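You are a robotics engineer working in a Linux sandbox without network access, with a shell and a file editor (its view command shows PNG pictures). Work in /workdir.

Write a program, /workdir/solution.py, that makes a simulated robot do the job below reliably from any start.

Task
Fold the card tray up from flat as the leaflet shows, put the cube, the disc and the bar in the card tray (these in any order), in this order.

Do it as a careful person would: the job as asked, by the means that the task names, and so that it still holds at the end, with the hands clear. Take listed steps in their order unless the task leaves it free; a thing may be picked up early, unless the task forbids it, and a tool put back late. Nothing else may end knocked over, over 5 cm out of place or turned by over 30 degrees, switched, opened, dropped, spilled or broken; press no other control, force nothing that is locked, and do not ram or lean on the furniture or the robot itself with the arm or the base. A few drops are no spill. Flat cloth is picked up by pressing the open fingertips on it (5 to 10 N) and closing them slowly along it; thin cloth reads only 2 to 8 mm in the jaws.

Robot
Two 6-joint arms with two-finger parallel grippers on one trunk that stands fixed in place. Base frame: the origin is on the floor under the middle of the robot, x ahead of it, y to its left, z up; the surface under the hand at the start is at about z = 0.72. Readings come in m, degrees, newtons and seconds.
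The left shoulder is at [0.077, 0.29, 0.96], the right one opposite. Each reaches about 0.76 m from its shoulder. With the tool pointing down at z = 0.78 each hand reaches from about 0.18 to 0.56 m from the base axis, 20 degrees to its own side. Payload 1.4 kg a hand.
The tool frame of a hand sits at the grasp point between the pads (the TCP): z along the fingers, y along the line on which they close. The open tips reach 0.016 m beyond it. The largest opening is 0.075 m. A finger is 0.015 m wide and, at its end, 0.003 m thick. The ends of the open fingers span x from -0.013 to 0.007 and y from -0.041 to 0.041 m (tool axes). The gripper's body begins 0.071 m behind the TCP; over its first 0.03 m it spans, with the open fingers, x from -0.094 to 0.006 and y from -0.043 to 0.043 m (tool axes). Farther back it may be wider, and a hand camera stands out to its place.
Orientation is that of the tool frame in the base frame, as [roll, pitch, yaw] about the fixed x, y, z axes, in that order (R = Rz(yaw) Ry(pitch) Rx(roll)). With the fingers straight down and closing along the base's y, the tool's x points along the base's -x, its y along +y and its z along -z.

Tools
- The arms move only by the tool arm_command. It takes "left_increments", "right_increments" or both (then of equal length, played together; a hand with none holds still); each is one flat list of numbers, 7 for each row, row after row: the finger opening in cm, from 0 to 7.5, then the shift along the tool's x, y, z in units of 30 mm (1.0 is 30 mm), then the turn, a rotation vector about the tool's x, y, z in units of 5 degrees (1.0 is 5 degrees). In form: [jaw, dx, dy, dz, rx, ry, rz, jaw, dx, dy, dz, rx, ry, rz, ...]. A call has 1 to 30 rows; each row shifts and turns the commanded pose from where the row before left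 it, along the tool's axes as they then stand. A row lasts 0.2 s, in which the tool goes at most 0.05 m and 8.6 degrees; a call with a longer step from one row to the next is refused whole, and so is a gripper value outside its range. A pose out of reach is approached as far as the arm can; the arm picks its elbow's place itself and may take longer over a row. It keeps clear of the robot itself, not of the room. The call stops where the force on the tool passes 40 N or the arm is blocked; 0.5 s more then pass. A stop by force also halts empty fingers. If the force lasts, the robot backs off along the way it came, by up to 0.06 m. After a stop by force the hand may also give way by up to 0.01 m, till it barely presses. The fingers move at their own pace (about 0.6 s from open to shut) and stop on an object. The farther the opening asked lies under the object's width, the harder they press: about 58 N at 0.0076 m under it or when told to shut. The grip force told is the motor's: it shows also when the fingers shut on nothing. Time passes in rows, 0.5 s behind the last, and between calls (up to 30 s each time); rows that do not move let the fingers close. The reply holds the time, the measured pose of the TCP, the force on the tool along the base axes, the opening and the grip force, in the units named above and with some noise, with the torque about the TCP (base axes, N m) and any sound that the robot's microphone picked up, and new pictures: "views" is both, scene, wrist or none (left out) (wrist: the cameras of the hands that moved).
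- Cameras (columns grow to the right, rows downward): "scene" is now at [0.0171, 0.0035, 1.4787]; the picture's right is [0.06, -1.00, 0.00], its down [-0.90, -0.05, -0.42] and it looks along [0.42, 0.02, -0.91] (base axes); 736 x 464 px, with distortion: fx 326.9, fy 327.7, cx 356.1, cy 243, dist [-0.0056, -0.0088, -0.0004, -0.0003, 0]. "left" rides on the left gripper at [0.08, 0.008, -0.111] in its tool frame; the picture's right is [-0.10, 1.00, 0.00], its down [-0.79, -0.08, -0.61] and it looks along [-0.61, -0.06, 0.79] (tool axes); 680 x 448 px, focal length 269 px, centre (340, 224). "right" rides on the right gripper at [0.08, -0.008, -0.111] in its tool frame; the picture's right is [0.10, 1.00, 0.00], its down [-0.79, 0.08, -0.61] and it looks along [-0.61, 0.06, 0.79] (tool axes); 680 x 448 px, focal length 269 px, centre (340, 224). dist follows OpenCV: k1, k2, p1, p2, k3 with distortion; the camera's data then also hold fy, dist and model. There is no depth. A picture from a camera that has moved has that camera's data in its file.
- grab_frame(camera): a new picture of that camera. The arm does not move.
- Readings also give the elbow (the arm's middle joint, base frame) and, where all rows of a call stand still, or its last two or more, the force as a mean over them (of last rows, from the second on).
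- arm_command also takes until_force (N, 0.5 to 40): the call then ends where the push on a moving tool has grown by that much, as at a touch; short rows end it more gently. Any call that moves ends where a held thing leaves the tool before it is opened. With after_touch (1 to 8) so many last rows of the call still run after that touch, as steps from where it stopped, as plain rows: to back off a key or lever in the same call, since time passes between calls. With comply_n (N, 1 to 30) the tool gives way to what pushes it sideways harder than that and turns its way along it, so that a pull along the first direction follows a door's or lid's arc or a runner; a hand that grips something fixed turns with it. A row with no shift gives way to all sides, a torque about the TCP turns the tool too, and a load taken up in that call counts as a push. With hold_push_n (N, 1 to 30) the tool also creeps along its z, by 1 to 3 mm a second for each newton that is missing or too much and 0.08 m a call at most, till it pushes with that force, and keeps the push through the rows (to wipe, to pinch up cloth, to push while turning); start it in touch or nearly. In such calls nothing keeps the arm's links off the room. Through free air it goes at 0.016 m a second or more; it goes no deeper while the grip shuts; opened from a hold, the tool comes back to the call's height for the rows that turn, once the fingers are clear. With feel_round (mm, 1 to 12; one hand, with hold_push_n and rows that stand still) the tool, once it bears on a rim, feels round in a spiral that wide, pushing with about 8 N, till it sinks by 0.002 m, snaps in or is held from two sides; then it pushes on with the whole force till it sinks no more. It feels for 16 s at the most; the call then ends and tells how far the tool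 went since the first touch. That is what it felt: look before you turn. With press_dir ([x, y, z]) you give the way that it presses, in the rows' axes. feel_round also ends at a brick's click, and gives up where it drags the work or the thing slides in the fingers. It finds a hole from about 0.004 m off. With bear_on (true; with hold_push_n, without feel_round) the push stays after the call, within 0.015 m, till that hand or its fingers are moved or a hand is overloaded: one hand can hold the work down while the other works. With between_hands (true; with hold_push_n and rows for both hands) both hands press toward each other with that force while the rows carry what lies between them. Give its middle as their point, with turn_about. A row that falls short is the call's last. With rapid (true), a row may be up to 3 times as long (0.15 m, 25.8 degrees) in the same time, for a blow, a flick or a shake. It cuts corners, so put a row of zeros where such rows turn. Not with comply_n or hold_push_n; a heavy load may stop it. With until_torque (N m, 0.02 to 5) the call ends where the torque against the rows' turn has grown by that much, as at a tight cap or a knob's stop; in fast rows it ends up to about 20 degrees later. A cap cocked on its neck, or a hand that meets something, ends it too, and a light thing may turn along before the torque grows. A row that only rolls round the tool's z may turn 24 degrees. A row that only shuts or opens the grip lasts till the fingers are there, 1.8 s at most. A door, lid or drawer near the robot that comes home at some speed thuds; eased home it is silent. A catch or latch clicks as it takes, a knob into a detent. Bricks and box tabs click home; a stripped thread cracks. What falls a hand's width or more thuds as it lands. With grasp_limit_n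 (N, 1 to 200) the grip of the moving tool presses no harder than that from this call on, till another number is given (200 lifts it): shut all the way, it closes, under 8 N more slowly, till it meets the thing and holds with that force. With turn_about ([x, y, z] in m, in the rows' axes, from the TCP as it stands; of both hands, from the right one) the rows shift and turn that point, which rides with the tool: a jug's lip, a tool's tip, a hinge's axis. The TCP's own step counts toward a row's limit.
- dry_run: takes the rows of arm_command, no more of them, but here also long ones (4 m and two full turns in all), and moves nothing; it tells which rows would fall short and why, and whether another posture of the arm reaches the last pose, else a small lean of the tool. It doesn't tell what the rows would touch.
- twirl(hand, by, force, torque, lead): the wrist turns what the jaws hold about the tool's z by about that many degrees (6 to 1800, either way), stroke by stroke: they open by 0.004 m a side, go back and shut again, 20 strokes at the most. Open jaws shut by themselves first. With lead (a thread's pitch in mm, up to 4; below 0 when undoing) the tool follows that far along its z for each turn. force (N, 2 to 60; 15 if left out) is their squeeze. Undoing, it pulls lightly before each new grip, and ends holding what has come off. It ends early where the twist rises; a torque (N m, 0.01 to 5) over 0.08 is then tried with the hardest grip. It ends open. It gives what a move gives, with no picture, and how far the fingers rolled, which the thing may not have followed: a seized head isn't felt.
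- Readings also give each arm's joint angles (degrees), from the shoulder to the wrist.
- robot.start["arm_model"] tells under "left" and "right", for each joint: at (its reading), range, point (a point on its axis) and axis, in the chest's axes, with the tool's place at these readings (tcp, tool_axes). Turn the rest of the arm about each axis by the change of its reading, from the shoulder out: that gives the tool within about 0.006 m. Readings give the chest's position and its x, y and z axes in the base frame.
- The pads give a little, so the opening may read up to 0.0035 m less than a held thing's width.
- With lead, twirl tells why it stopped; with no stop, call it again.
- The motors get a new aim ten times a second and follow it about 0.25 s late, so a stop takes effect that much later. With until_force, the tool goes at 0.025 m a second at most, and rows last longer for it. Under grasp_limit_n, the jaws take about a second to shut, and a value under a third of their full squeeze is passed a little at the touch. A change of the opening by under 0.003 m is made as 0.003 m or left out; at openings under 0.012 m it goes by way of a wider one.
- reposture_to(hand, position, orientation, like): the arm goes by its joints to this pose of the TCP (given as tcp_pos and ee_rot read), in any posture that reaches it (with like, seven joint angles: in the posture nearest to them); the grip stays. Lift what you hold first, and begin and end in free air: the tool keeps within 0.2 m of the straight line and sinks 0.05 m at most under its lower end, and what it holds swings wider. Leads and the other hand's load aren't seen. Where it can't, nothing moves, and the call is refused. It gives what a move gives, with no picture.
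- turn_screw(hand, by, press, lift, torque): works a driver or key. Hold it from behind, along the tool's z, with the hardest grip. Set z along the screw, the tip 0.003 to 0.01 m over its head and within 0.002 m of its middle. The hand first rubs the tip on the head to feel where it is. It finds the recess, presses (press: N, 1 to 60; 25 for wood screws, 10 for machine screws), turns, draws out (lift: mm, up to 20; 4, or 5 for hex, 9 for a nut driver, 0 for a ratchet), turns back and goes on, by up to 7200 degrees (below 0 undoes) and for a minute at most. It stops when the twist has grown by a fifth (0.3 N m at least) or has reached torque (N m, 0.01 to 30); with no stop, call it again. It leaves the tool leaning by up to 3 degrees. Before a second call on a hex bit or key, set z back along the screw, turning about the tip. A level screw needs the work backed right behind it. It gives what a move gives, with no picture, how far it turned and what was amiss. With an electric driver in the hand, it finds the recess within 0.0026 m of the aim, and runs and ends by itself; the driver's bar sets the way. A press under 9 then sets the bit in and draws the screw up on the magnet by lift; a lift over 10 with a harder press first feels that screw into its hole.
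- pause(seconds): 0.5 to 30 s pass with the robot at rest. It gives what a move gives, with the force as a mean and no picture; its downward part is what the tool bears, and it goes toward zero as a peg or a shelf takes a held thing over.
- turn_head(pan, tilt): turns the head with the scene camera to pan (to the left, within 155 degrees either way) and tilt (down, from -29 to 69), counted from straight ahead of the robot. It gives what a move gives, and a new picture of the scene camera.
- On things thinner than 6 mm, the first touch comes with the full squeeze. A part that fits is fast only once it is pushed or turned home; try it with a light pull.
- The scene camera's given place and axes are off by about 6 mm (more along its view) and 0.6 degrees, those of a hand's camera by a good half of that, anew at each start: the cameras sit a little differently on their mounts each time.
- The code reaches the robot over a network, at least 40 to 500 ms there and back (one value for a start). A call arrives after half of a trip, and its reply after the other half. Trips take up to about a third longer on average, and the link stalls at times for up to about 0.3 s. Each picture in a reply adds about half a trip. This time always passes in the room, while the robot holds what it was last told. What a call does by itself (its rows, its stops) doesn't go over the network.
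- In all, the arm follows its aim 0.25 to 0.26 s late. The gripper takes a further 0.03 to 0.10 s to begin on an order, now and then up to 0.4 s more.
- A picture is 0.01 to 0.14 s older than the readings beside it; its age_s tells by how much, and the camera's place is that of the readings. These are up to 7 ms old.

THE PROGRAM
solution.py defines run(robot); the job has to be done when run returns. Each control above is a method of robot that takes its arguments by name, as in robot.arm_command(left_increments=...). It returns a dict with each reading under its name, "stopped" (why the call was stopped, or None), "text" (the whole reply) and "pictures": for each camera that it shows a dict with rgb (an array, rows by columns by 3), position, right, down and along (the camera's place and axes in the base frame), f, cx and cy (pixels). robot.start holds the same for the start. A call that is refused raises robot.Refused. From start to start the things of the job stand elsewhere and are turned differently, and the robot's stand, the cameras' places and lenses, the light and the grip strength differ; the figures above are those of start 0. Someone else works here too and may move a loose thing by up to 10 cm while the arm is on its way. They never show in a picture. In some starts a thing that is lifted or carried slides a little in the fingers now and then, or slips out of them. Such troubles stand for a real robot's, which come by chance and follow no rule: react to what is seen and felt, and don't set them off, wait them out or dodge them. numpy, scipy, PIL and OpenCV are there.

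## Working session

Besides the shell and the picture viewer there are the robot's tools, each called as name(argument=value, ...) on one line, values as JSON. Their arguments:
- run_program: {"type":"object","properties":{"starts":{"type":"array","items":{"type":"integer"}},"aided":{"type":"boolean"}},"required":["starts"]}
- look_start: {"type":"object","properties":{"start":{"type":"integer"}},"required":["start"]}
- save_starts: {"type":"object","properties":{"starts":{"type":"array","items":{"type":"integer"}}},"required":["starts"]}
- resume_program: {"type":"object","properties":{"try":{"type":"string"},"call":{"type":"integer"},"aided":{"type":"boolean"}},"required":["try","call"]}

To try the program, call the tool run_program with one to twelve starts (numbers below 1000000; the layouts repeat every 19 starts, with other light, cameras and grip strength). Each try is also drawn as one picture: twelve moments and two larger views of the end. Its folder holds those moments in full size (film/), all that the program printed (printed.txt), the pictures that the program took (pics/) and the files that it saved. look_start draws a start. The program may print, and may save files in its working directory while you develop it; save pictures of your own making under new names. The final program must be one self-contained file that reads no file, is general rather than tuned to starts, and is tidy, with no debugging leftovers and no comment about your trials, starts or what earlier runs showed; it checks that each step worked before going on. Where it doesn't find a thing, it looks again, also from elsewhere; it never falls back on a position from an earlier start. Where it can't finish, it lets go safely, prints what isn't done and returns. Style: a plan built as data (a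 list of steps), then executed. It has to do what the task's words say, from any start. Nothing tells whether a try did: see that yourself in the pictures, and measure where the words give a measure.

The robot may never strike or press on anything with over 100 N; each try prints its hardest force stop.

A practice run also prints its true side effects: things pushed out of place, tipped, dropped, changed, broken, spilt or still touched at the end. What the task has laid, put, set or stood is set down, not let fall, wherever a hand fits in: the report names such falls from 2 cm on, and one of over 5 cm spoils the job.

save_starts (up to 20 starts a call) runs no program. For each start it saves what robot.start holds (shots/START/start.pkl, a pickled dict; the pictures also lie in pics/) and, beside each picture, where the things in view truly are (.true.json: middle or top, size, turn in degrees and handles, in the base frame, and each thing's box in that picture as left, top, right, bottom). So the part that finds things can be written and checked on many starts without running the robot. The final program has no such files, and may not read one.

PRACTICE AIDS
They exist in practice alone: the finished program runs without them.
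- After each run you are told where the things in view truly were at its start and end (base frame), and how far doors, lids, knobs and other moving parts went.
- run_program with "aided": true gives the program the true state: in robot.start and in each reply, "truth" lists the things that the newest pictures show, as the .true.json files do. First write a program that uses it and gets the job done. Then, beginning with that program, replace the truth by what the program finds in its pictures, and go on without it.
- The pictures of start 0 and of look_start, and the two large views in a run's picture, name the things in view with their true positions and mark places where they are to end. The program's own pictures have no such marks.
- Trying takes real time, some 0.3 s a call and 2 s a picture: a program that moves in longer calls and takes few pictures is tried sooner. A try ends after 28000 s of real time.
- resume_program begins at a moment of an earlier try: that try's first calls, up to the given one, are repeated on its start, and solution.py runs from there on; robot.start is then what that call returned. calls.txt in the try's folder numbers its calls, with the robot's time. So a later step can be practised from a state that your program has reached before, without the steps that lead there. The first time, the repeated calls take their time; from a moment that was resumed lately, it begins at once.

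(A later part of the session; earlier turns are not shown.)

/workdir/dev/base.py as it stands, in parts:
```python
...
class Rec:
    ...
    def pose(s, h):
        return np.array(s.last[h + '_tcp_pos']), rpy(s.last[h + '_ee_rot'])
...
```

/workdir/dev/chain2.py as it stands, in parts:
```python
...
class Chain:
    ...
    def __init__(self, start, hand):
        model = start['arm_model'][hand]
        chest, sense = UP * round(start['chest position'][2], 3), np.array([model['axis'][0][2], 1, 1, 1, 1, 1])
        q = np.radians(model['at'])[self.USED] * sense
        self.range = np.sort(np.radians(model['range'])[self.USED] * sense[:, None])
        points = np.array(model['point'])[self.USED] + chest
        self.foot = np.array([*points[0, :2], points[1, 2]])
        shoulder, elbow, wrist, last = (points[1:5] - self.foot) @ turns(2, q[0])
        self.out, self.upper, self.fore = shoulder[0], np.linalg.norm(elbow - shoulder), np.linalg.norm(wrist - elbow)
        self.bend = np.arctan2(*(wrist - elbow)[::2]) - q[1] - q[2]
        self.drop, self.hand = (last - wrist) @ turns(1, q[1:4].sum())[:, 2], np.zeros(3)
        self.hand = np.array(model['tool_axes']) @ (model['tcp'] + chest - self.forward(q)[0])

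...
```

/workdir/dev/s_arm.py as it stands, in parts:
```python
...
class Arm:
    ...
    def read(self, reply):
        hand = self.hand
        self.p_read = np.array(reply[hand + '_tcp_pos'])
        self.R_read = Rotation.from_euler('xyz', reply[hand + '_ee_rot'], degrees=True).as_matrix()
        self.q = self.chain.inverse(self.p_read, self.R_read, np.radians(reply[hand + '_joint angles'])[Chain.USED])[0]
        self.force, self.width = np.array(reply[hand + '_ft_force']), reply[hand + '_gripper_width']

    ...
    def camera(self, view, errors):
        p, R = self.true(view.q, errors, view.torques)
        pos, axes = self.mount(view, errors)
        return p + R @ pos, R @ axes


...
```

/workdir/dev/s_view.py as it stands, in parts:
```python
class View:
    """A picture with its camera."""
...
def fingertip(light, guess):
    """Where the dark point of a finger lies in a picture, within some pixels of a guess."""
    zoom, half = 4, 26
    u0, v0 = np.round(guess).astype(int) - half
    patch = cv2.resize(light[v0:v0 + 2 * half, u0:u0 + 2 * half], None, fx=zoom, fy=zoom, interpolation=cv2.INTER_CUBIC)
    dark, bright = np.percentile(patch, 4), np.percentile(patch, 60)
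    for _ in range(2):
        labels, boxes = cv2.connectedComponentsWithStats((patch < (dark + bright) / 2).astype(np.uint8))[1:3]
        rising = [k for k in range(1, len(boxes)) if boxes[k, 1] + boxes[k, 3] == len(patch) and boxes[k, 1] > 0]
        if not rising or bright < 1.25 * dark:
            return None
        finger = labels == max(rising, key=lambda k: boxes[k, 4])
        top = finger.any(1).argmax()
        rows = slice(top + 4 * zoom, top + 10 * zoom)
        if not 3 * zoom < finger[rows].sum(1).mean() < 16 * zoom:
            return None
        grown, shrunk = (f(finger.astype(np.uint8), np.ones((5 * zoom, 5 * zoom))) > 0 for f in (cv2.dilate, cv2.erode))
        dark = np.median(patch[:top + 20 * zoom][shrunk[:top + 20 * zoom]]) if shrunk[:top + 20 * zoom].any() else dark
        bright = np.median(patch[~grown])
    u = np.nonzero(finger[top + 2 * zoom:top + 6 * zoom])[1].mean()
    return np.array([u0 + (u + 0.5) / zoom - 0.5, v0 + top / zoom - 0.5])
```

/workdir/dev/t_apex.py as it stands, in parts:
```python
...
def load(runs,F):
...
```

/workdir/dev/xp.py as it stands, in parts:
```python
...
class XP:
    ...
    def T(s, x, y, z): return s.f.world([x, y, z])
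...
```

```bash
cd /workdir/dev
cat > t_col.py <<'E'
import pickle,numpy as np,cv2,json,glob
exec(open('s_base.py').read()); exec(open('s_view.py').read())
np.set_printoptions(precision=2,suppress=True,linewidth=200)
for n in range(19):
    d=pickle.load(open(f'/workdir/shots/{n}/start.pkl','rb')); s=f'{n:2d}'
    for cam in ('scene','left','right'):
        v=View(d['pictures'][cam]); h,e=np.histogram(v.hue[v.light>45],np.arange(-.6,.6,.02)); c=e[:-1]+.01
        b=h*(c<-.1); k=h*(c>.16)
        tb=c[b.argmax()]; cd=c[k.argmax()]
        w=v.hue[(v.light>150)&(abs(v.hue)<.15)]
        s+=f' | {tb:.2f} {cd:.2f} w {np.median(w) if len(w)>50 else np.nan:.2f} L {np.median(v.light[abs(v.hue-tb)<.03]):.0f} {np.median(v.light[abs(v.hue-cd)<.03]):.0f}'
    print(s)
d=pickle.load(open(f'/workdir/shots/0/start.pkl','rb')); m=d['arm_model']['right']; print(np.array(m['point']).round(3).tolist(), m['range'])
E
python t_col.py
```

```text
 0 | -0.23 0.21 w -0.01 L 79 96 | -0.23 0.21 w 0.02 L 84 96 | -0.17 0.25 w 0.07 L 75 102
 1 | -0.15 0.27 w 0.04 L 64 95 | -0.15 0.27 w 0.06 L 77 120 | -0.19 0.25 w 0.03 L 67 94
 2 | -0.17 0.27 w 0.04 L 73 105 | -0.15 0.27 w 0.08 L 84 127 | -0.13 0.29 w 0.11 L 69 102
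 3 | -0.17 0.25 w 0.04 L 74 102 | -0.19 0.23 w 0.05 L 94 129 | -0.21 0.23 w 0.03 L 73 100
 4 | -0.11 0.31 w 0.09 L 74 104 | -0.19 0.25 w 0.06 L 79 110 | -0.23 0.21 w 0.02 L 75 102
 5 | -0.25 0.19 w -0.02 L 68 95 | -0.23 0.19 w 0.02 L 74 108 | -0.25 0.19 w 0.02 L 82 113
 6 | -0.25 0.17 w -0.03 L 70 93 | -0.25 0.19 w 0.01 L 74 99 | -0.23 0.19 w 0.01 L 76 99
 7 | -0.19 0.25 w 0.02 L 70 91 | -0.17 0.25 w 0.06 L 79 112 | -0.17 0.27 w 0.07 L 71 92
 8 | -0.21 0.23 w 0.03 L 58 76 | -0.17 0.27 w 0.08 L 73 99 | -0.21 0.23 w 0.04 L 77 100
 9 | -0.25 0.17 w -0.05 L 77 109 | -0.25 0.17 w -0.01 L 77 115 | -0.27 0.17 w -0.03 L 66 91
10 | -0.21 0.21 w -0.01 L 84 112 | -0.21 0.21 w 0.02 L 118 154 | -0.19 0.23 w 0.05 L 93 117
11 | -0.19 0.23 w 0.01 L 73 85 | -0.19 0.23 w 0.05 L 81 94 | -0.19 0.23 w 0.05 L 78 88
12 | -0.21 0.23 w 0.00 L 75 100 | -0.19 0.25 w 0.06 L 83 112 | -0.25 0.19 w -0.00 L 72 96
13 | -0.17 0.25 w 0.03 L 74 103 | -0.19 0.23 w 0.05 L 81 118 | -0.19 0.25 w 0.05 L 75 97
14 | -0.25 0.19 w -0.01 L 64 97 | -0.21 0.21 w 0.04 L 64 102 | -0.25 0.17 w 0.00 L 65 97
15 | -0.17 0.25 w 0.04 L 89 124 | -0.19 0.23 w 0.04 L 96 137 | -0.15 0.27 w 0.09 L 84 114
16 | -0.15 0.27 w 0.05 L 73 113 | -0.19 0.23 w 0.04 L 76 127 | -0.19 0.23 w 0.06 L 83 127
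17 | -0.23 0.21 w -0.00 L 86 116 | -0.21 0.21 w 0.03 L 89 125 | -0.21 0.23 w 0.04 L 83 109
18 | -0.21 0.23 w 0.00 L 84 113 | -0.23 0.19 w 0.01 L 81 113 | -0.21 0.23 w 0.04 L 76 103
[[0.06, -0.3, -0.041], [0.077, -0.289, 0.0], [0.077, -0.289, 0.0], [0.156, -0.236, 0.246], [0.363, -0.096, 0.212], [0.397, -0.074, 0.139], [0.364, -0.096, 0.103]] [[-148.0, 173.0], [-88.0, 118.0], [0.0, 0.0], [2.0, 175.0], [-88.0, 88.0], [2.0, 178.0], [-118.0, 118.0]]
```

```bash
cd /workdir/dev; cat > f1_base.py <<'E'
"""Folds a card tray up from its flat blank and puts a cube, a disc and a bar in it.

World places are in metres in the robot's base frame. Places on the tray are in millimetres in the tray's frame:
x runs along the tray toward the end that is being closed, y across it, z up from the table. Angles are degrees.
"""
from dataclasses import dataclass
from functools import partial
from itertools import product

import cv2
import numpy as np
from scipy.ndimage import map_coordinates
from scipy.optimize import least_squares
from scipy.spatial import ConvexHull
from scipy.spatial.transform import Rotation

HANDS = ('left', 'right')
TABLE = 0.72
UP = np.array([0.0, 0.0, 1.0])


class Trouble(Exception):
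    """An action did not go as planned."""


# ---------------------------------------------------------------------------------------------------- geometry

def sin(degrees):
    return np.sin(np.radians(degrees))


def cos(degrees):
    return np.cos(np.radians(degrees))


def turn(axis, degrees):
    """The turn about x, y or z (0, 1, 2), for one angle or an array of them."""
    c, s = cos(degrees), sin(degrees)
    R = np.zeros(np.shape(degrees) + (3, 3))
    i, j = (axis + 1) % 3, (axis + 2) % 3
    R[..., axis, axis], R[..., i, i], R[..., j, j], R[..., j, i], R[..., i, j] = 1, c, c, s, -s
    return R


rx, ry, rz = (partial(turn, axis) for axis in range(3))


def rot(vector):
    return cv2.Rodrigues(np.radians(vector))[0]


def rotvec(R):
    return Rotation.from_matrix(R).as_rotvec(degrees=True)


def apply(R, v):
    return (R @ np.asarray(v, float)[..., None])[..., 0]


def norm(v):
    return np.linalg.norm(v, axis=-1)


def unit(v):
    return v / (norm(v)[..., None] + 1e-12)


def atan2(y, x):
    return np.degrees(np.arctan2(y, x))


def wrap(degrees, period=360):
    return (degrees + period / 2) % period - period / 2


def tool(heading, tilt=0, roll=0):
    """Tool axes from the hand's heading, the fingers' lean toward it, and their lean to its left."""
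    return rz(heading) @ ry(-np.asarray(tilt)) @ rx(roll) @ np.diag([-1.0, 1.0, -1.0])


def grid(*axes):
    return np.stack(np.meshgrid(*axes, indexing='ij'), -1).reshape(-1, len(axes))


def cuboid(*half):
    return grid(*[(-h, h) for h in half])


class Frame:
    """A place (x, y) and a yaw on the table, or an array of them; its own coordinates are millimetres."""

    def __init__(self, pose):
        self.pose = np.array(pose, float)
        self.origin, self.yaw = self.pose * (1, 1, 0) + UP * TABLE, self.pose[..., 2]
        self.R = rz(self.yaw)

    def world(self, points):
        offsets = np.asarray(points) @ self.R.swapaxes(-1, -2) / 1000
        return offsets + (self.origin if self.pose.ndim == 1 else self.origin[:, None])

    def local(self, points):
        return (points - self.origin) @ self.R * 1000


@dataclass
class Box:
    centre: np.ndarray
    axes: np.ndarray
    half: np.ndarray

    def distance(self, points):
        beyond = np.abs((points - self.centre) @ self.axes) - self.half
        return norm(np.maximum(beyond, 0)) + np.minimum(beyond.max(-1), 0)


E
cat > f2_things.py <<'E'
# ---------------------------------------------------------------------------------------------------- the things

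CARD = 3.0                                          # the card's thickness
SIDE, WALL = 61.5, 53.4                             # a long wall's crease and its width
EAR = 94.9                                          # an ear's crease
END_CREASES = {'outer': 98.3, 'top': 151.3, 'inner': 158.15}
SIGNS = (1, -1)


def blank_panels():
    """The blank's convex panels, each with its outline and the creases that carry it."""
    def strip(x0, y0, x1, y1):
        return [(x0, -y0), (x1, -y1), (x1, y1), (x0, y0)]

    panels = [(strip(-98.3, SIDE, 98.3, SIDE), [])]
    for side in SIGNS:
        panels.append((np.array([(-EAR, SIDE), (EAR, SIDE), (EAR, 114.9), (-EAR, 114.9)]) * (1, side), [('wall', side)]))
    for end in SIGNS:
        creases = [(name, end) for name in END_CREASES]
        strips = strip(98.3, 63, 151.3, 63), strip(151.3, 59.5, 158.15, 59), strip(158.15, 59, 209.7, 56)
        panels += [(np.array(outline) * (end, 1), creases[:k + 1]) for k, outline in enumerate(strips)]
        for side in SIGNS:
            ear = np.array([(EAR, 65), (152.8, 66), (152.8, 96.9), (127.8, 110.7), (EAR, 112.9)])
            tab = np.array(strip(209.7, 11, 212.5, 11)) + (0, 32.5)
            panels += [(ear * (end, side), [('wall', side), ('ear', end, side)]), (tab * (end, side), creases)]
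    return [(np.array([(x, y, z) for z in (0, CARD) for x, y in outline]), creases) for outline, creases in panels]


class Thing:
    """A thing on the table, as convex solids that its frame places."""
    size = None

    def __init__(self, pose, angles=None):
        self.frame, self.angles = Frame(pose), dict(angles or {})

    def changed(self, shift=0, angles=None):
        return type(self)(self.frame.pose + shift, {**self.angles, **(angles or {})})

    def corners(self):
        return cuboid(*self.size / 2) + UP * self.size[2] / 2

    def solids(self):
        return [np.arange(len(self.corners()))]

    def points(self):
        return self.frame.world(self.corners())

    def boxes(self):
        return [Box(self.frame.world(UP * self.size[2] / 2), self.frame.R, self.size / 2000)]


class Cube(Thing):
    name, size, period = 'cube', np.array([33.0, 33.0, 33.0]), 90


class Bar(Thing):
    name, size, period = 'bar', np.array([70.0, 18.0, 18.0]), 180


class Disc(Thing):
    name, size, period = 'disc', np.array([46.0, 46.0, 20.0]), 15

    def corners(self):
        around, z = grid(np.arange(0, 360, 15), (0, self.size[2])).T
        return np.stack([cos(around) * self.size[0] / 2, sin(around) * self.size[0] / 2, z], -1)


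class Leaflet(Thing):
    """The sign with the instructions: two leaning sheets, of which the one at -y faces the robot."""
    size = np.array([420.0, 193.0, 265.0])

    def corners(self):
        return np.array([(-1, -1, 0), (1, -1, 0), (1, 0, 2), (-1, 0, 2)]) * self.size / 2

    def boxes(self):
        length, depth, height = self.size
        half = np.array([length, 10, np.hypot(depth / 2, height)]) / 2000
        return [Box(self.frame.world((0, side * depth / 4, height / 2)), self.frame.R @ rx(side * atan2(depth / 2, height)), half)
                for side in (-1, 0, 1)]


class Tray(Thing):
    """The card, with an angle for each crease."""
    PANELS = blank_panels()
    FLAT = np.concatenate([corners for corners, _ in PANELS])
    SOLIDS = np.split(np.arange(len(FLAT)), np.cumsum([len(corners) for corners, _ in PANELS])[:-1])
    # Each crease with the coordinate that it crosses, that coordinate's sign and its place; outermost first.
    CREASES = {**{(name, end): (0, end, END_CREASES[name]) for name in ('inner', 'top', 'outer') for end in SIGNS},
               **{('ear', end, side): (0, end, EAR) for end in SIGNS for side in SIGNS},
               **{('wall', side): (1, side, SIDE) for side in SIGNS}}

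    def __init__(self, pose, angles=None):
        super().__init__(pose, angles or dict.fromkeys(self.CREASES, 0.0))

    def corners(self):
        corners = self.FLAT.copy()
        for crease, (i, sign, place) in self.CREASES.items():
            k = CARRIED[crease]
            bent = (sign * corners[k, i] - place + 1j * (corners[k, 2] - CARD / 2)) * np.exp(1j * np.radians(self.angles[crease]))
            corners[k, i], corners[k, 2] = sign * (bent.real + place), bent.imag + CARD / 2
        return corners

    def solids(self):
        return self.SOLIDS

    def boxes(self):
        points, boxes = self.points(), []
        for solid in self.SOLIDS:
            P = points[solid]
            up, along = unit(P[len(P) // 2] - P[0]), unit(P[-1] - P[len(P) // 2])
            axes = np.stack([along, np.cross(up, along), up], -1)
            low, high = (P @ axes).min(0), (P @ axes).max(0)
            boxes.append(Box(axes @ (low + high) / 2, axes, (high - low) / 2))
        return boxes

    def cloud(self):
        """Points spread over the card, in its own frame."""
        corners, points = self.corners(), []
        for solid in self.SOLIDS:
            a, b, *_, c, d = corners[solid[:len(solid) // 2]]
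            u, v = grid(*[np.linspace(0, 1, 2 + int(norm(e - a) / 30)) for e in (b, d)]).T[..., None]
            points.append((a + u * (b - a)) * (1 - v) + (d + u * (c - d)) * v)
        return np.concatenate(points)

    def reversed(self):
        """The same card, with the other end at +x."""
        return Tray(self.frame.pose + (0, 0, 180), {(c[0], *[-s for s in c[1:]]): a for c, a in self.angles.items()})


CARRIED = {crease: np.concatenate([solid for solid, (_, creases) in zip(Tray.SOLIDS, Tray.PANELS) if crease in creases])
           for crease in Tray.CREASES}
PARTS = (Bar, Cube, Disc)


E
cat > f3_see.py <<'E'
# ---------------------------------------------------------------------------------------------------- seeing

class View:
    """A picture with its camera. In its hue, grey is 0, the table is near -1 and the card near +1."""

    def __init__(self, picture):
        self.pos = np.array(picture['position'], float)
        self.R = Rotation.from_matrix(np.array([picture[k] for k in ('right', 'down', 'along')]).T).as_matrix()
        self.f = np.array([picture['f'], picture.get('fy', picture['f'])])
        self.c = np.array([picture['cx'], picture['cy']]) - 0.5
        self.dist = picture.get('dist')
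        smooth = cv2.GaussianBlur(picture['rgb'].astype(np.float32), (0, 0), 0.7)
        self.light = smooth.mean(2)
        hue = (smooth[..., 0] - smooth[..., 2]) / (smooth[..., 0] + smooth[..., 2] + 8)
        counts = np.convolve(np.histogram(hue[self.light > 40], np.linspace(-0.505, 0.505, 102))[0], [1, 2, 3, 2, 1], 'same')
        cast = max(range(-12, 16), key=lambda k: counts[29 + k] ** 0.5 + counts[72 + k] ** 0.5) / 100
        self.hue = (hue - cast) / 0.215
        self.open = np.ones(hue.shape, np.float32)

    def project(self, points, pos=None, R=None):
        d = (points - (self.pos if pos is None else pos)) @ (self.R if R is None else R)
        z = np.maximum(d[..., 2], 0.02)
        x, y = d[..., 0] / z, d[..., 1] / z
        if self.dist is not None:
            k1, k2, p1, p2, k3 = self.dist
            r = np.minimum(x * x + y * y, 3.0)
            g = 1 + r * (k1 + r * (k2 + r * k3))
            x, y = x * g + 2 * p1 * x * y + p2 * (r + 2 * x * x), y * g + p1 * (r + 2 * y * y) + 2 * p2 * x * y
        return np.stack([x, y], -1) * self.f + self.c

    @staticmethod
    def at(image, uv):
        return map_coordinates(image, [uv[..., 1], uv[..., 0]], order=1)

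    def from_above(self, image, xs, ys, height=0.0):
        points = grid(xs, ys, [TABLE + height])
        return self.at(image, self.project(points)).reshape(len(xs), len(ys))

    def hide(self, centres, radii):
        """Leaves out what these balls cover."""
        depths = (centres - self.pos) @ self.R[:, 2]
        for uv, radius, depth in zip(self.project(centres), radii, depths):
            if depth > radius + 0.03:
                cv2.circle(self.open, tuple(int(k) for k in uv), int(1.1 * self.f[0] * radius / depth), 0, -1)

    def outline(self, thing, points=None):
        """The thing's silhouette, and for each of its solids the corners that bound it."""
        uv = self.project(thing.points() if points is None else points).astype(np.float32)
        mask, hulls = np.zeros(self.hue.shape, np.uint8), []
        for solid in thing.solids():
            hulls.append(solid[cv2.convexHull(uv[solid], returnPoints=False)[:, 0]])
            cv2.fillConvexPoly(mask, (uv[hulls[-1]] * 16).astype(np.int32), 1, shift=4)
        return mask, hulls

    def card(self):
        return np.clip((self.hue - 0.2) / 0.7, -1, 1) * self.open

    def paper(self):
        white = self.light > 1.35 * np.median(self.light[self.hue < -0.6])
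        return np.where(self.hue > 0.5, 0.2, np.where(white & (self.hue > -0.5), 1, -0.7)).astype(np.float32) * self.open

    def grey(self):
        return np.clip(1 - np.abs(self.hue) / 0.5, -1, 1) * self.open


def covered(evidence, thing):
    """How much evidence the thing's silhouette covers, over pairs of a view and an image of evidence."""
    points, total = thing.points(), 0.0
    for view, image in evidence:
        mask = view.outline(thing, points)[0]
        total += cv2.mean(image, mask)[0] * cv2.countNonZero(mask)
    return total


def climb(evidence, thing, creases=(), sizes=(16, 8, 4, 2, 1)):
    """Shifts, turns and bends a thing in ever smaller steps while its silhouette covers more evidence."""
    best, lever = covered(evidence, thing), norm(thing.corners()[:, :2]).max()
    for size in sizes:
        for _ in range(12):
            before = best
            steps = [(step * size, None) for step in (*thing.frame.R.T[:2] / 1000, UP * 70 / lever)] + [(0, c) for c in creases]
            for (shift, crease), sign in product(steps, SIGNS):
                trial = thing.changed(sign * shift, crease and {crease: thing.angles[crease] + sign * 1.5 * size})
                score = covered(evidence, trial)
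                if score > best:
                    best, thing = score, trial
            if best == before:
                break
    return thing


def search(view, image, thing, span, yaws, height):
    """Slides the thing's silhouette, seen from above, over the evidence; gives the thing at its best place."""
    cell, half = 0.005, 64
    x0, y0, _ = thing.frame.pose
    steps = np.arange(-half - round(span / cell), half + round(span / cell) + 1) * cell
    evidence, near = view.from_above(image, x0 + steps, y0 + steps, height), np.arange(-half, half + 1) * cell
    found = []
    for yaw in yaws:
        turned = thing.changed(UP * yaw)
        shape = view.from_above(view.outline(turned)[0].astype(np.float32), x0 + near, y0 + near, height)
        _, score, _, (j, i) = cv2.minMaxLoc(cv2.matchTemplate(evidence, shape, cv2.TM_CCORR))
        found.append((score, turned.changed((steps[i + half], steps[j + half], 0))))
    return max(found, key=lambda pair: pair[0])[1]


def trace(view, tray, reach):
    """Finds the card's edge in a picture near its expected silhouette.

    Gives the weights of the tray's corners for each point of the edge, where each point was seen, the edge's normal
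    there, and the number of points that should have been seen.
    """
    points = tray.points()
    (mask, hulls), corners = view.outline(tray), view.project(points)
    weights, normals, one = [], [], np.eye(len(points))
    for hull in hulls:
        for a, b in zip(hull, np.roll(hull, -1)):
            count = int(norm(points[b] - points[a]) / 0.007)
            share = ((np.arange(count) + 1) / (count + 1))[:, None]
            weights.append(one[a] * (1 - share) + one[b] * share)
            normals.append(np.tile(unit(corners[b] - corners[a])[::-1] * (1, -1), (count, 1)))
    weights, normals = np.concatenate(weights), np.concatenate(normals)
    uv = view.project(weights @ points)
    free = np.all([(view.at(mask.astype(np.float32), uv + k * normals) < 0.1) & (view.at(view.open, uv + k * normals) > 0.9)
                   for k in (2, 4, 6)], 0)
    weights, normals, uv = weights[free], normals[free], uv[free]
    s = np.arange(-reach - 3, reach + 3.1, 0.5)
    hue = view.at(view.hue, uv[:, None] + s[None, :, None] * normals[:, None])
    inner, outer, step, s = hue[:, :-12], hue[:, 12:], hue[:, 4:-8] - hue[:, 8:-4], s[6:-6]
    score = step * ((inner > 0.6) & (outer < 0.3)) * (1 - 0.5 * (s / (reach + 1)) ** 2)
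    i, k = np.arange(len(uv)), score.argmax(1)
    near = np.clip(k[:, None] + np.arange(-3, 4), 0, len(s) - 1)
    slope = np.maximum(step[i[:, None], near], 1e-3) ** 2
    shift = (slope * s[near]).sum(1) / slope.sum(1)
    found = score[i, k] > 0.35
    return weights[found], (uv + shift[:, None] * normals)[found], normals[found], len(uv)


def refine(views, tray, spreads, reaches=(8, 5, 3, 3)):
    """Fits the tray's place and creases to its edges; gives it with the share of its edge that was seen in place."""
    guess, x = tray, np.zeros(3 + len(spreads))

    def posed(x):
        bent = {crease: guess.angles[crease] + k * spread for k, (crease, spread) in zip(x[3:], spreads.items())}
        return guess.changed(x[:3] * (0.02, 0.02, 8), bent)

    def misses(x):
        points = posed(x).points()
        return np.concatenate([((view.project(weights @ points) - seen) * normals).sum(1)
                               for view, (weights, seen, normals, _) in zip(views, traces)] + [2 * x])

    for reach in reaches:
        traces = [trace(view, posed(x), reach) for view in views]
        x = least_squares(misses, x, loss='soft_l1', f_scale=max(0.6, reach / 5), diff_step=None, max_nfev=8).x
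    return posed(x), (np.abs(misses(x)[:-len(x)]) < 2).sum() / max(40, sum(t[3] for t in traces))


def fingertip(light, guess):
    """Where the dark point of a finger lies in a picture, within some pixels of a guess."""
    zoom, half = 4, 26
    u0, v0 = np.round(guess).astype(int) - half
    patch = cv2.resize(light[v0:v0 + 2 * half, u0:u0 + 2 * half], None, fx=zoom, fy=zoom, interpolation=cv2.INTER_CUBIC)
    dark, bright = np.percentile(patch, 4), np.percentile(patch, 60)
    for _ in range(2):
        labels, boxes = cv2.connectedComponentsWithStats((patch < (dark + bright) / 2).astype(np.uint8))[1:3]
        rising = [k for k in range(1, len(boxes)) if boxes[k, 1] + boxes[k, 3] == len(patch) and boxes[k, 1] > 0]
        if not rising or bright < 1.25 * dark:
            return None
        finger = labels == max(rising, key=lambda k: boxes[k, 4])
        top = finger.any(1).argmax()
        rows, point = finger[top + 4 * zoom:top + 10 * zoom], slice(top + 20 * zoom)
        if not len(rows) or not 3 * zoom < rows.sum(1).mean() < 16 * zoom:
            return None
        grown, shrunk = (f(finger.astype(np.uint8), np.ones((5 * zoom, 5 * zoom))) > 0 for f in (cv2.dilate, cv2.erode))
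        dark = np.median(patch[point][shrunk[point]]) if shrunk[point].any() else dark
        bright = np.median(patch[~grown])
    u = np.nonzero(finger[top + 2 * zoom:top + 6 * zoom])[1].mean()
    return np.array([u0 + (u + 0.5) / zoom - 0.5, v0 + top / zoom - 0.5])


E
cat > t_fit.py <<'E'
import pickle,time,sys
for f in ('f1_base','f2_things','f3_see'): exec(open(f+'.py').read())
np.set_printoptions(precision=3,suppress=True,linewidth=200)
ims=[]
for n in range(19):
    d=pickle.load(open(f'/workdir/runs/056_start{n}/log.pkl','rb'))[-1][2] if n<10 else pickle.load(open(f'/workdir/shots/{n}/start.pkl','rb'))
    v=View(d['pictures']['scene']); t0=time.time()
    tr=search(v,v.card(),Tray((0.42,-0.13,-135)),0.25,np.arange(-90,90,4),0); t1=time.time()
    tr=climb([(v,v.card())],tr,sizes=(4,2)); t2=time.time(); tr,q=refine([v],tr,{}); t3=time.time()
    lf=search(v,v.paper(),Leaflet((0.6,-0.3,-45-90)),0.3,np.arange(-45,46,5),0.13); lf=climb([(v,v.paper())],lf)
    print(n,tr.frame.pose,round(q,2),lf.frame.pose,np.diff([t0,t1,t2,t3,time.time()]))
    im=d['pictures']['scene']['rgb'].copy()
    for t in (tr,lf): cv2.drawContours(im,cv2.findContours(v.outline(t)[0],0,1)[0],-1,(255,0,255),1)
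    ims.append(im[:400,150:650])
ims.append(ims[0]*0)
cv2.imwrite('/workdir/tmp/a.png',cv2.resize(np.vstack([np.hstack(ims[i:i+5]) for i in range(0,20,5)]),None,fx=.62,fy=.62,interpolation=cv2.INTER_AREA)[...,::-1])
E
python t_fit.py
```

```text
0 [   0.324   -0.116 -165.13 ] 0.77 [   0.686   -0.286 -142.577] [0.124 0.01  0.032 0.061]
1 [   0.284   -0.215 -126.043] 0.7 [   0.627   -0.289 -116.971] [0.115 0.011 0.031 0.059]
2 [   0.424   -0.189 -111.229] 1.0 [   0.689   -0.362 -125.   ] [0.114 0.011 0.028 0.056]
3 [   0.366   -0.193 -137.026] 0.99 [   0.611   -0.446 -172.115] [0.113 0.011 0.028 0.061]
4 [   0.082    0.081 -103.97 ] 0.0 [   0.684   -0.72  -136.962] [0.114 0.063 0.019 0.067]
5 [   0.347   -0.106 -115.58 ] 0.0 [   0.335   -0.071 -124.567] [0.115 0.011 0.019 0.07 ]
6 [   0.419   -0.055 -148.355] 0.0 [   0.385   -0.062 -151.375] [0.114 0.011 0.018 0.07 ]
7 [   0.298   -0.141 -101.793] 0.87 [   0.665   -0.286 -118.788] [0.113 0.012 0.03  0.057]
8 [   0.328   -0.206 -168.494] 0.76 [   0.736   -0.414 -119.091] [0.111 0.009 0.03  0.061]
9 [   0.118    0.17  -107.71 ] 0.0 [   0.461   -0.195 -158.038] [0.111 0.049 0.016 0.062]
10 [   0.39    -0.095 -132.267] 0.94 [   0.588   -0.558 -142.423] [0.11  0.011 0.03  0.058]
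11 [   0.282   -0.035 -131.017] 0.64 [   0.543   -0.351 -127.577] [0.109 0.013 0.03  0.056]
12 [   0.331   -0.15  -164.422] 0.73 [   0.666   -0.489 -179.697] [0.11  0.008 0.029 0.059]
13 [   0.363   -0.113 -132.85 ] 0.92 [   0.646   -0.603 -106.231] [0.115 0.009 0.028 0.065]
14 [   0.398   -0.12  -122.29 ] 0.0 [   0.392   -0.126 -155.615] [0.111 0.011 0.017 0.062]
15 [   0.371   -0.18  -128.834] 0.91 [   0.62    -0.535 -135.303] [0.112 0.011 0.033 0.058]
16 [   0.448   -0.156 -158.799] 0.75 [   0.55    -0.447 -140.   ] [0.112 0.019 0.031 0.06 ]
17 [   0.304   -0.133 -165.251] 0.69 [   0.649   -0.586 -138.635] [0.112 0.011 0.03  0.062]
18 [   0.447   -0.084 -166.655] 0.92 [   0.74    -0.3   -119.394] [0.113 0.008 0.031 0.06 ]
numpy/_core/fromnumeric.py:3860: RuntimeWarning: Mean of empty slice.
  return _methods._mean(a, axis=axis, dtype=dtype,
numpy/_core/_methods.py:144: RuntimeWarning: invalid value encountered in divide
  ret = ret.dtype.type(ret / rcount)
```

```bash
cd /workdir/dev; python - <<'E'
s=open('f3_see.py').read()
s=s.replace('''    """A picture with its camera. In its hue, grey is 0, the table is near -1 and the card near +1."""

    def __init__(self, picture):''','''    """A picture with its camera. In its hue, grey is 0, the table is near -1 and the card near +1.

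    The camera's colour cast is judged from the hues of all its pictures so far, which are counted in tally.
    """

    def __init__(self, picture, tally):''')
s=s.replace('''        counts = np.convolve(np.histogram(hue[self.light > 40], np.linspace(-0.505, 0.505, 102))[0], [1, 2, 3, 2, 1], 'same')
        cast = max(range(-12, 16), key=lambda k: counts[29 + k] ** 0.5 + counts[72 + k] ** 0.5) / 100
''','''        tally += np.convolve(np.histogram(hue[self.light > 40], len(tally), (-0.505, 0.505))[0], [1, 2, 3, 2, 1], 'same')
        cast = max(range(-10, 16), key=lambda k: tally[29 + k] * (tally[72 + k] + 100)) / 100
''')
open('f3_see.py','w').write(s)
E
sed -i "s/v=View(d\['pictures'\]\['scene'\])/v=View(d['pictures']['scene'],np.zeros(101))/" t_fit.py; python t_fit.py
```

```text
0 [   0.324   -0.116 -165.131] 0.77 [   0.686   -0.286 -142.577] [0.138 0.009 0.033 0.068]
1 [   0.284   -0.215 -126.043] 0.7 [   0.627   -0.289 -116.971] [0.126 0.012 0.034 0.065]
2 [   0.424   -0.189 -111.229] 1.0 [   0.689   -0.362 -125.   ] [0.122 0.012 0.029 0.061]
3 [   0.366   -0.193 -137.026] 0.99 [   0.611   -0.446 -172.115] [0.125 0.012 0.031 0.067]
4 [   0.344   -0.148 -100.175] 0.92 [   0.683   -0.375 -140.154] [0.121 0.011 0.035 0.064]
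5 [   0.345   -0.109 -114.878] 0.98 [   0.585   -0.352 -138.788] [0.12  0.014 0.032 0.067]
6 [   0.415   -0.054 -148.655] 1.0 [   0.729   -0.278 -113.788] [0.118 0.009 0.034 0.065]
7 [   0.298   -0.141 -101.793] 0.87 [   0.665   -0.286 -118.788] [0.12  0.012 0.032 0.063]
8 [   0.328   -0.206 -168.494] 0.76 [   0.736   -0.414 -119.091] [0.121 0.009 0.033 0.067]
9 [  0.454  -0.2   -99.165] 1.0 [   0.644   -0.474 -177.875] [0.121 0.014 0.031 0.067]
10 [   0.39    -0.095 -132.267] 0.94 [   0.588   -0.558 -142.423] [0.12  0.011 0.033 0.064]
11 [   0.282   -0.035 -131.017] 0.64 [   0.543   -0.351 -127.577] [0.12  0.014 0.032 0.062]
12 [   0.331   -0.15  -164.422] 0.73 [   0.666   -0.489 -179.697] [0.127 0.009 0.033 0.069]
13 [   0.363   -0.113 -132.85 ] 0.92 [   0.646   -0.603 -106.231] [0.124 0.009 0.031 0.07 ]
14 [   0.392   -0.123 -122.136] 0.84 [   0.682   -0.432 -109.846] [0.117 0.011 0.032 0.064]
15 [   0.371   -0.18  -128.834] 0.91 [   0.62    -0.535 -135.303] [0.118 0.011 0.034 0.064]
16 [   0.448   -0.156 -158.799] 0.75 [   0.55    -0.447 -140.   ] [0.124 0.02  0.033 0.066]
17 [   0.304   -0.133 -165.251] 0.69 [   0.649   -0.586 -138.635] [0.118 0.011 0.032 0.067]
18 [   0.447   -0.084 -166.655] 0.92 [   0.74    -0.3   -119.394] [0.118 0.009 0.032 0.064]
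```

```bash
cd /workdir/dev; cat > t_leaf.py <<'E'
import pickle,time,sys
for f in ('f1_base','f2_things','f3_see'): exec(open(f+'.py').read())
ims=[]
for n in (1,5,9):
    L=pickle.load(open(f'/workdir/runs/056_start{n}/log.pkl','rb')); d=L[-1][2]
    t=[t for o in L for t in o[2].get('truth',[]) if t['name']=='leaflet'][0]; print(t)
    v=View(d['pictures']['scene'],np.zeros(101)); lf=Leaflet((*t['centre'][:2],t['yaw']))
    im=d['pictures']['scene']['rgb'].copy()
    cv2.drawContours(im,cv2.findContours(v.outline(lf)[0],0,1)[0],-1,(255,0,255),1)
    ims.append(np.vstack([im[:300,200:650],np.repeat((v.paper()[:300,200:650,None]*120+128).astype(np.uint8),3,2)]))
cv2.imwrite('/workdir/tmp/a.png',np.hstack(ims)[...,::-1])
E
python t_leaf.py
```

```text
{'name': 'leaflet', 'centre': [0.577, -0.252, 0.853], 'size': [0.42, 0.193, 0.265], 'yaw': -118.0, 'tilt': 0, 'foot_top_z': [0.72, 0.985]}
{'name': 'leaflet', 'centre': [0.527, -0.32, 0.853], 'size': [0.42, 0.193, 0.265], 'yaw': -138.0, 'tilt': 0, 'foot_top_z': [0.72, 0.985]}
{'name': 'leaflet', 'centre': [0.551, -0.474, 0.853], 'size': [0.42, 0.193, 0.265], 'yaw': -145.0, 'tilt': 0, 'foot_top_z': [0.72, 0.985]}
```

View /workdir/tmp/a.png

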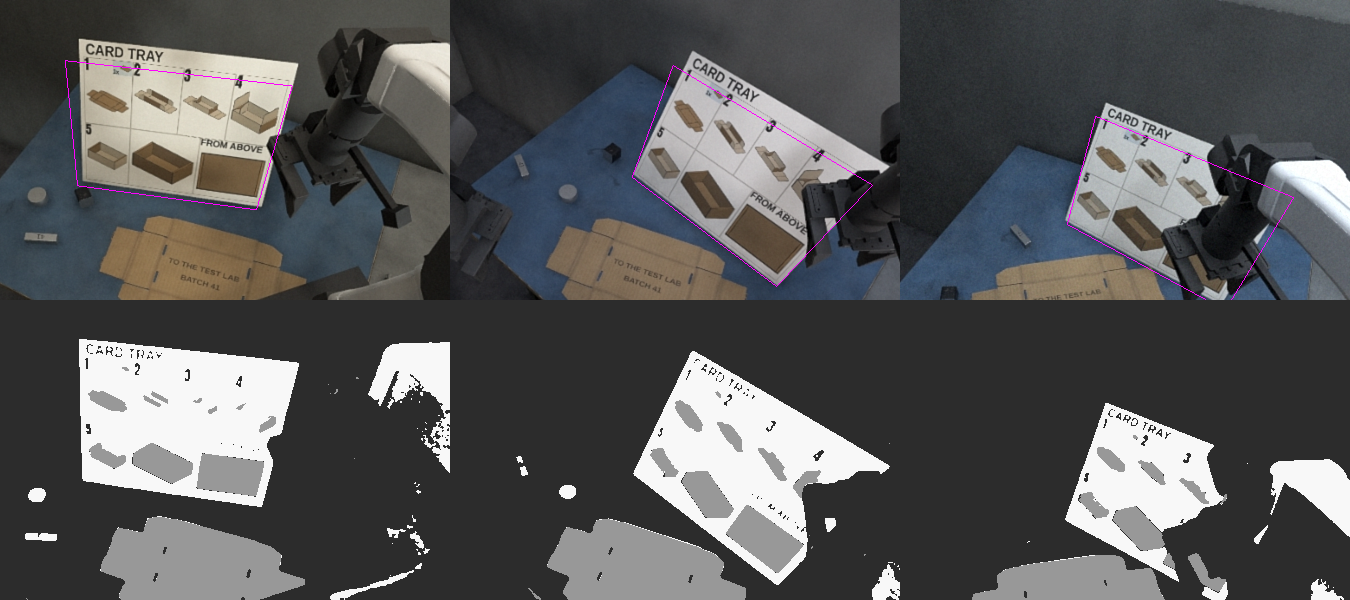

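```bash
cd /workdir/dev; python - <<'E'
s=open('f2_things.py').read()
a=s.index('class Leaflet'); b=s.index('class Tray')
s=s[:a]+'''class Leaflet(Thing):
    """The sign with the instructions: a sheet that leans back, toward +y, on a strut."""

    def corners(self):
        return np.array([(-210, 0, 0), (210, 0, 0), (210, 0, 297), (-210, 0, 297)]) @ rx(-27).T

    def boxes(self):
        sheet = Box(self.frame.world(rx(-27) @ (0, 30, 148)), self.frame.R @ rx(-27), np.array([0.21, 0.03, 0.15]))
        return [sheet, Box(self.frame.world((0, 150, 120)), self.frame.R, np.array([0.21, 0.05, 0.12]))]


'''+s[b:]
open('f2_things.py','w').write(s)
E
cat > f4_arm.py <<'E'
# ---------------------------------------------------------------------------------------------------- the arms

OPEN = 75.0
TIP = np.array([0.005, 0.0, 0.016])                 # between the points of the fingers, in tool axes
PLATE = Box(np.array([0.0, 0.0, 0.825]), np.eye(3), np.array([0.158, 0.5, 0.033]))      # the robot's own shelf
# Balls (x, y, z, radius) that cover the left hand, in tool axes: the finger on its +y side, shut, and its body.
FINGER = np.array([(0.001, 0.003, 0.011, 0.004), (-0.005, 0.006, -0.004, 0.009), (-0.015, 0.008, -0.025, 0.016),
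                   (-0.027, 0.008, -0.046, 0.022)])
BODY = np.array([(0.087, 0.008, -0.122, 0.019), (0.045, 0, -0.125, 0.014), (-0.044, 0, -0.09, 0.04),
                 (-0.044, 0, -0.13, 0.04), (-0.044, 0, -0.18, 0.04),
                 *[(x, y, -0.066, 0.012) for x in (-0.005, -0.045, -0.085) for y in (-0.053, 0.053)]])
WRIST = np.array([(0, 0, -0.071, 0.05), (-0.067, 0, 0, 0.038)])
RADII = np.concatenate([FINGER[:, 3], FINGER[:, 3], BODY[:, 3], WRIST[:, 3], [0.045] * 3])
FINGERS = 2 * len(FINGER)
# What is calibrated for an arm: its joints' offsets, the shift and tilt of its foot, the sag of four joints, and the
# shift and turn of its camera; each with its usual value and its spread.
USUAL = np.concatenate([np.zeros(11), [0.04, 0.08, 0.5, 0.5], np.zeros(6)])
SPREAD = np.array([1.5] * 3 + [2.5] * 3 + [0.005] * 3 + [0.8] * 2 + [0.04, 0.08, 0.4, 0.5] + [0.004] * 3 + [0.35] * 3)


class Chain:
    """The six joints of an arm, sized from the model that the robot gives. Takes one pose or arrays of them."""
    USED = [0, 1, 3, 4, 5, 6]

    def __init__(self, start, hand):
        model, chest = start['arm_model'][hand], UP * round(start['chest position'][2], 3)
        sense = np.array([np.sign(model['axis'][0][2]), 1, 1, 1, 1, 1])
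        q = np.array(model['at'])[self.USED] * sense
        self.range = np.sort(np.array(model['range'])[self.USED] * sense[:, None])
        points = np.array(model['point'])[self.USED] + chest
        self.foot = np.array([*points[0, :2], points[1, 2]])
        shoulder, elbow, wrist, centre = (points[1:5] - self.foot) @ rz(q[0])
        self.out, self.upper, self.fore = shoulder[0], norm(elbow - shoulder), norm(wrist - elbow)
        self.bend = atan2(*(wrist - elbow)[::2]) - q[1] - q[2]
        self.drop, self.hand = (centre - wrist) @ ry(q[1:4].sum())[:, 2], np.zeros(3)
        self.hand = np.array(model['tool_axes']) @ (model['tcp'] + chest - self.forward(q)[0])

    def forward(self, q):
        """The TCP, the tool's axes, the places of shoulder, elbow, wrist and wrist centre, and the wrist's axes."""
        q = np.moveaxis(q, -1, 0)
        swing = rz(q[0])
        places = [self.foot + self.out * swing[..., 0]]
        for length, angle in ((self.upper, q[1]), (self.fore, q[1] + q[2] + self.bend), (self.drop, q[1:4].sum(0))):
            link = swing @ ry(angle)
            places.append(places[-1] + length * link[..., 2])
        R = link @ rx(q[4] - 90) @ rz(q[5])
        return places[-1] + R @ self.hand, R, np.stack(places, -2), link

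    def inverse(self, p, R):
        """The joint angles for a pose, and how many degrees they have to spare (below 0: out of reach)."""
        centre = p - R @ self.hand - self.foot
        swing = atan2(centre[..., 1], centre[..., 0])
        M = rz(-swing) @ R
        pitch = atan2(M[..., 0, 2], M[..., 2, 2]) % 360
        r = norm(centre[..., :2]) - self.out - self.drop * sin(pitch)
        z = centre[..., 2] - self.drop * cos(pitch)
        stretch = (r * r + z * z - self.upper ** 2 - self.fore ** 2) / (2 * self.upper * self.fore)
        elbow = np.degrees(np.arccos(np.clip(stretch, -1, 1)))
        lift = atan2(r, z) - atan2(self.fore * sin(elbow), self.upper + self.fore * cos(elbow))
        q = np.stack([swing, lift, elbow - self.bend, pitch - lift - elbow + self.bend,
                      np.degrees(np.arccos(np.clip(M[..., 1, 2], -1, 1))), atan2(M[..., 1, 0], M[..., 1, 1])], -1)
        return q, np.minimum(np.minimum(q - self.range[:, 0], self.range[:, 1] - q).min(-1), (1 - stretch) * 120)

    def sag_torques(self, q):
        """What the arm's weight puts on its second to fifth joint."""
        _, R, places, link = self.forward(q)
        centres = np.concatenate([(places[..., 1:, :] + places[..., :-1, :]) / 2,
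                                  places[..., 3:, :] + 0.11 * R[..., None, :, 2]], -2)
        borne = np.triu(np.ones((4, 4))) * (15, 10, 8, 7)
        levers = borne @ centres - borne.sum(1)[:, None] * places
        axes = link.swapaxes(-1, -2)[..., [1, 1, 1, 0], :]
        return axes[..., 1] * levers[..., 0] - axes[..., 0] * levers[..., 1]


class Arm:
    """Turns an arm's readings into true poses, and true poses into aims."""

    def __init__(self, start, hand):
        self.hand, self.chain, self.errors = hand, Chain(start, hand), USUAL.copy()
        self.body = BODY[:, :3] * (1, 1 if hand == 'left' else -1, 1)
        self.read(start)
        self.aim, self.jaw = self.q, min(self.width, OPEN)

    def read(self, reply):
        R = Rotation.from_euler('xyz', reply[f'{self.hand}_ee_rot'], degrees=True).as_matrix()
        self.q = self.chain.inverse(np.array(reply[f'{self.hand}_tcp_pos']), R)[0]
        self.push, self.width = reply[f'{self.hand}_ft_force'][2], reply[f'{self.hand}_gripper_width'] * 1000

    def joint_errors(self, errors, torques):
        return errors[:6] + (errors[11:15] * torques) @ np.eye(6)[1:5]

    def true(self, q, errors=None, torques=None):
        """What the chain gives, where it truly is at these joint readings."""
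        errors = self.errors if errors is None else errors
        bent = self.joint_errors(errors, self.chain.sag_torques(q) if torques is None else torques)
        p, R, places, link = self.chain.forward(q + bent)
        tilt, foot = rot([*errors[9:11], 0]), self.chain.foot
        return (p - foot) @ tilt.T + foot + errors[6:9], tilt @ R, (places - foot) @ tilt.T + foot + errors[6:9], tilt @ link

    def solve(self, p, R):
        """The joint aims for true poses of the TCP, and the degrees that they have to spare."""
        tilt, foot = rot([*self.errors[9:11], 0]), self.chain.foot
        q, spare = self.chain.inverse((p - foot - self.errors[6:9]) @ tilt + foot, tilt.T @ R)
        q = q - self.joint_errors(self.errors, self.chain.sag_torques(q))
        return q, np.minimum(spare, np.minimum(q - self.chain.range[:, 0], self.chain.range[:, 1] - q).min(-1))

    def tip(self, q):
        p, R = self.true(q)[:2]
        return p + R @ TIP, R

    def balls(self, q, jaw):
        """The centres of the balls that cover hand and forearm."""
        p, R, places, link = self.true(q)
        finger = FINGER[:, :3] + np.multiply.outer(jaw, [(0, 0.0005, 0)])
        hand = [p[..., None, :] + part @ R.swapaxes(-1, -2) for part in (finger, finger * (1, -1, 1), self.body)]
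        wrist = places[..., 3:, :] + WRIST[:, :3] @ link.swapaxes(-1, -2)
        forearm = np.array([(3, 0), (2, 1), (1, 2)]) / 3 @ places[..., 1:3, :]
        return np.concatenate([*hand, wrist, forearm], -2)

    def room(self, q, jaw, boxes, others=None):
        """How many mm the arm keeps from the table (but for its fingers), from boxes and from the other arm's balls."""
        balls = self.balls(q, jaw)
        gaps = [(balls[..., FINGERS:, 2] - RADII[FINGERS:]).min(-1) - TABLE + 0.004, (PLATE.distance(balls) - RADII).min(-1) - 0.01]
        gaps += [(box.distance(balls) - RADII).min(-1) for box in boxes]
        if others is not None:
            gaps.append((norm(balls[..., None, :] - others[..., None, :, :]) - RADII - RADII[:, None]).min((-1, -2)) - 0.012)
        return np.min(gaps, 0) * 1000

    def place(self, view):
        """Puts a view of the hand's camera where that camera truly is."""
        p, R = self.chain.forward(self.q)[:2]
        view.q, view.torques, view.width = self.q, self.chain.sag_torques(self.q), self.width
        view.mount = R.T @ (view.pos - p), R.T @ view.R
        view.pos, view.R = self.camera(view, self.errors)

    @staticmethod
    def mount(view, errors):
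        return view.mount[0] + errors[15:18], rot(errors[18:21]) @ view.mount[1]

    def camera(self, view, errors):
        p, R = self.true(view.q, errors, view.torques)[:2]
        pos, axes = self.mount(view, errors)
        return p + R @ pos, R @ axes

    def fingertips(self, view, errors):
        """Where the hand's camera should see the points of the fingers."""
        return view.project(np.array([TIP + (0, side * (view.width / 2000 + 0.0025), 0) for side in SIGNS]), *self.mount(view, errors))


def calibrate(edges, tips, tray):
    """Fits the arms' errors and the blank's place to its edges (arm, view, trace) and to fingertips (arm, view, pixels)."""
    arms = list(dict.fromkeys(arm for arm, _, _ in edges))

    def unpack(x):
        return dict(zip(arms, USUAL + SPREAD * x[3:].reshape(len(arms), -1))), tray.changed(x[:3] * (0.01, 0.01, 1))

    def edge_misses(errors, moved):
        points = moved.points()
        return [((view.project(weights @ points, *arm.camera(view, errors[arm])) - seen) * normals).sum(1)
                for arm, view, (weights, seen, normals) in edges]

    def misses(x):
        errors, moved = unpack(x)
        fingers = [5 * (arm.fingertips(view, errors[arm]) - seen).ravel() for arm, view, seen in tips if arm in errors]
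        return np.concatenate([5 * m / (1 + m * m / 4) ** 0.25 / len(m) ** 0.5 for m in edge_misses(errors, moved)] + fingers + [x])

    start = np.zeros(3 + len(USUAL) * len(arms))
    errors, moved = unpack(least_squares(misses, start, method='lm', max_nfev=14 * len(start), ftol=1e-4).x)
    for arm in arms:
        arm.errors = errors[arm]
    return moved, [np.median(np.abs(m)) for m in edge_misses(errors, moved)]


E
cat > t_fit.py <<'E'
import pickle,time,sys
for f in ('f1_base','f2_things','f3_see','f4_arm'): exec(open(f+'.py').read())
np.set_printoptions(precision=3,suppress=True,linewidth=200)
ims=[]; out={}
for n in range(19):
    s=pickle.load(open(f'/workdir/shots/{n}/start.pkl','rb'))
    d=pickle.load(open(f'/workdir/runs/056_start{n}/log.pkl','rb'))[-1][2] if n<10 else s
    v=View(d['pictures']['scene'],np.zeros(101)); t0=time.time()
    for h in HANDS:
        a=Arm(s,h); a.read(d); v.hide(a.balls(a.q,a.width),RADII+0.005)
    tr=search(v,v.card(),Tray((0.42,-0.13,-135)),0.25,np.arange(-90,90,4),0); t1=time.time()
    tr=climb([(v,v.card())],tr,sizes=(4,2)); t2=time.time(); tr,q=refine([v],tr,{}); t3=time.time()
    lf=search(v,v.paper(),Leaflet((0.55,-0.25,-45-90)),0.3,np.arange(-45,46,5),0.1); lf=climb([(v,v.paper())],lf)
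    print(n,tr.frame.pose,round(q,2),lf.frame.pose,lf.frame.world((0,96.5,0))[:2]); out[n]=lf.frame.pose
    im=d['pictures']['scene']['rgb'].copy()
    for t in (tr,lf): cv2.drawContours(im,cv2.findContours(v.outline(t)[0],0,1)[0],-1,(255,0,255),1)
    cv2.drawContours(im,cv2.findContours((v.open<.5).astype(np.uint8),0,1)[0],-1,(0,255,0),1)
    ims.append(im[:400,150:650])
ims.append(ims[0]*0); pickle.dump(out,open('leaflets.pkl','wb'))
cv2.imwrite('/workdir/tmp/a.png',cv2.resize(np.vstack([np.hstack(ims[i:i+5]) for i in range(0,20,5)]),None,fx=.62,fy=.62,interpolation=cv2.INTER_AREA)[...,::-1])
E
python t_fit.py
```

```text
0 [   0.324   -0.116 -165.131] 0.77 [   0.618   -0.182 -147.756] [ 0.669 -0.264]
1 [   0.284   -0.215 -126.043] 0.7 [   0.505   -0.227 -117.756] [ 0.59  -0.272]
2 [   0.424   -0.189 -111.229] 1.0 [   0.583   -0.282 -126.683] [ 0.661 -0.34 ]
3 [   0.366   -0.193 -137.026] 0.99 [   0.523   -0.336 -157.658] [ 0.559 -0.425]
4 [   0.344   -0.148 -100.175] 0.92 [   0.615   -0.274 -147.293] [ 0.667 -0.356]
5 [   0.345   -0.109 -114.878] 0.98 [   0.483   -0.255 -140.561] [ 0.544 -0.33 ]
6 [   0.415   -0.054 -148.655] 1.0 [   0.596   -0.209 -115.049] [ 0.683 -0.25 ]
7 [   0.298   -0.141 -101.793] 0.87 [   0.548   -0.222 -119.439] [ 0.633 -0.269]
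8 [   0.328   -0.206 -168.494] 0.76 [   0.628   -0.341 -123.085] [ 0.709 -0.394]
9 [  0.454  -0.2   -99.165] 1.0 [   0.514   -0.396 -146.768] [ 0.567 -0.476]
10 [   0.39    -0.095 -132.207] 0.94 [   0.478   -0.459 -137.012] [ 0.544 -0.53 ]
11 [   0.282   -0.035 -130.99 ] 0.64 [   0.417   -0.29  -119.951] [ 0.501 -0.338]
12 [   0.331   -0.15  -164.445] 0.73 [   0.114   -0.495 -164.292] [ 0.14  -0.588]
13 [   0.363   -0.113 -132.854] 0.93 [   0.542   -0.227 -140.28 ] [ 0.604 -0.302]
14 [   0.392   -0.123 -122.128] 0.98 [   0.531   -0.297 -140.28 ] [ 0.592 -0.371]
15 [   0.37   -0.18 -128.81] 0.96 [   0.492   -0.464 -133.78 ] [ 0.561 -0.531]
16 [   0.449   -0.156 -158.832] 0.96 [   0.181   -0.49  -169.061] [ 0.2   -0.584]
17 [   0.304   -0.133 -165.251] 0.69 [   0.55    -0.285 -125.   ] [ 0.629 -0.34 ]
18 [   0.447   -0.084 -166.717] 0.95 [   0.624   -0.236 -120.049] [ 0.707 -0.284]
```

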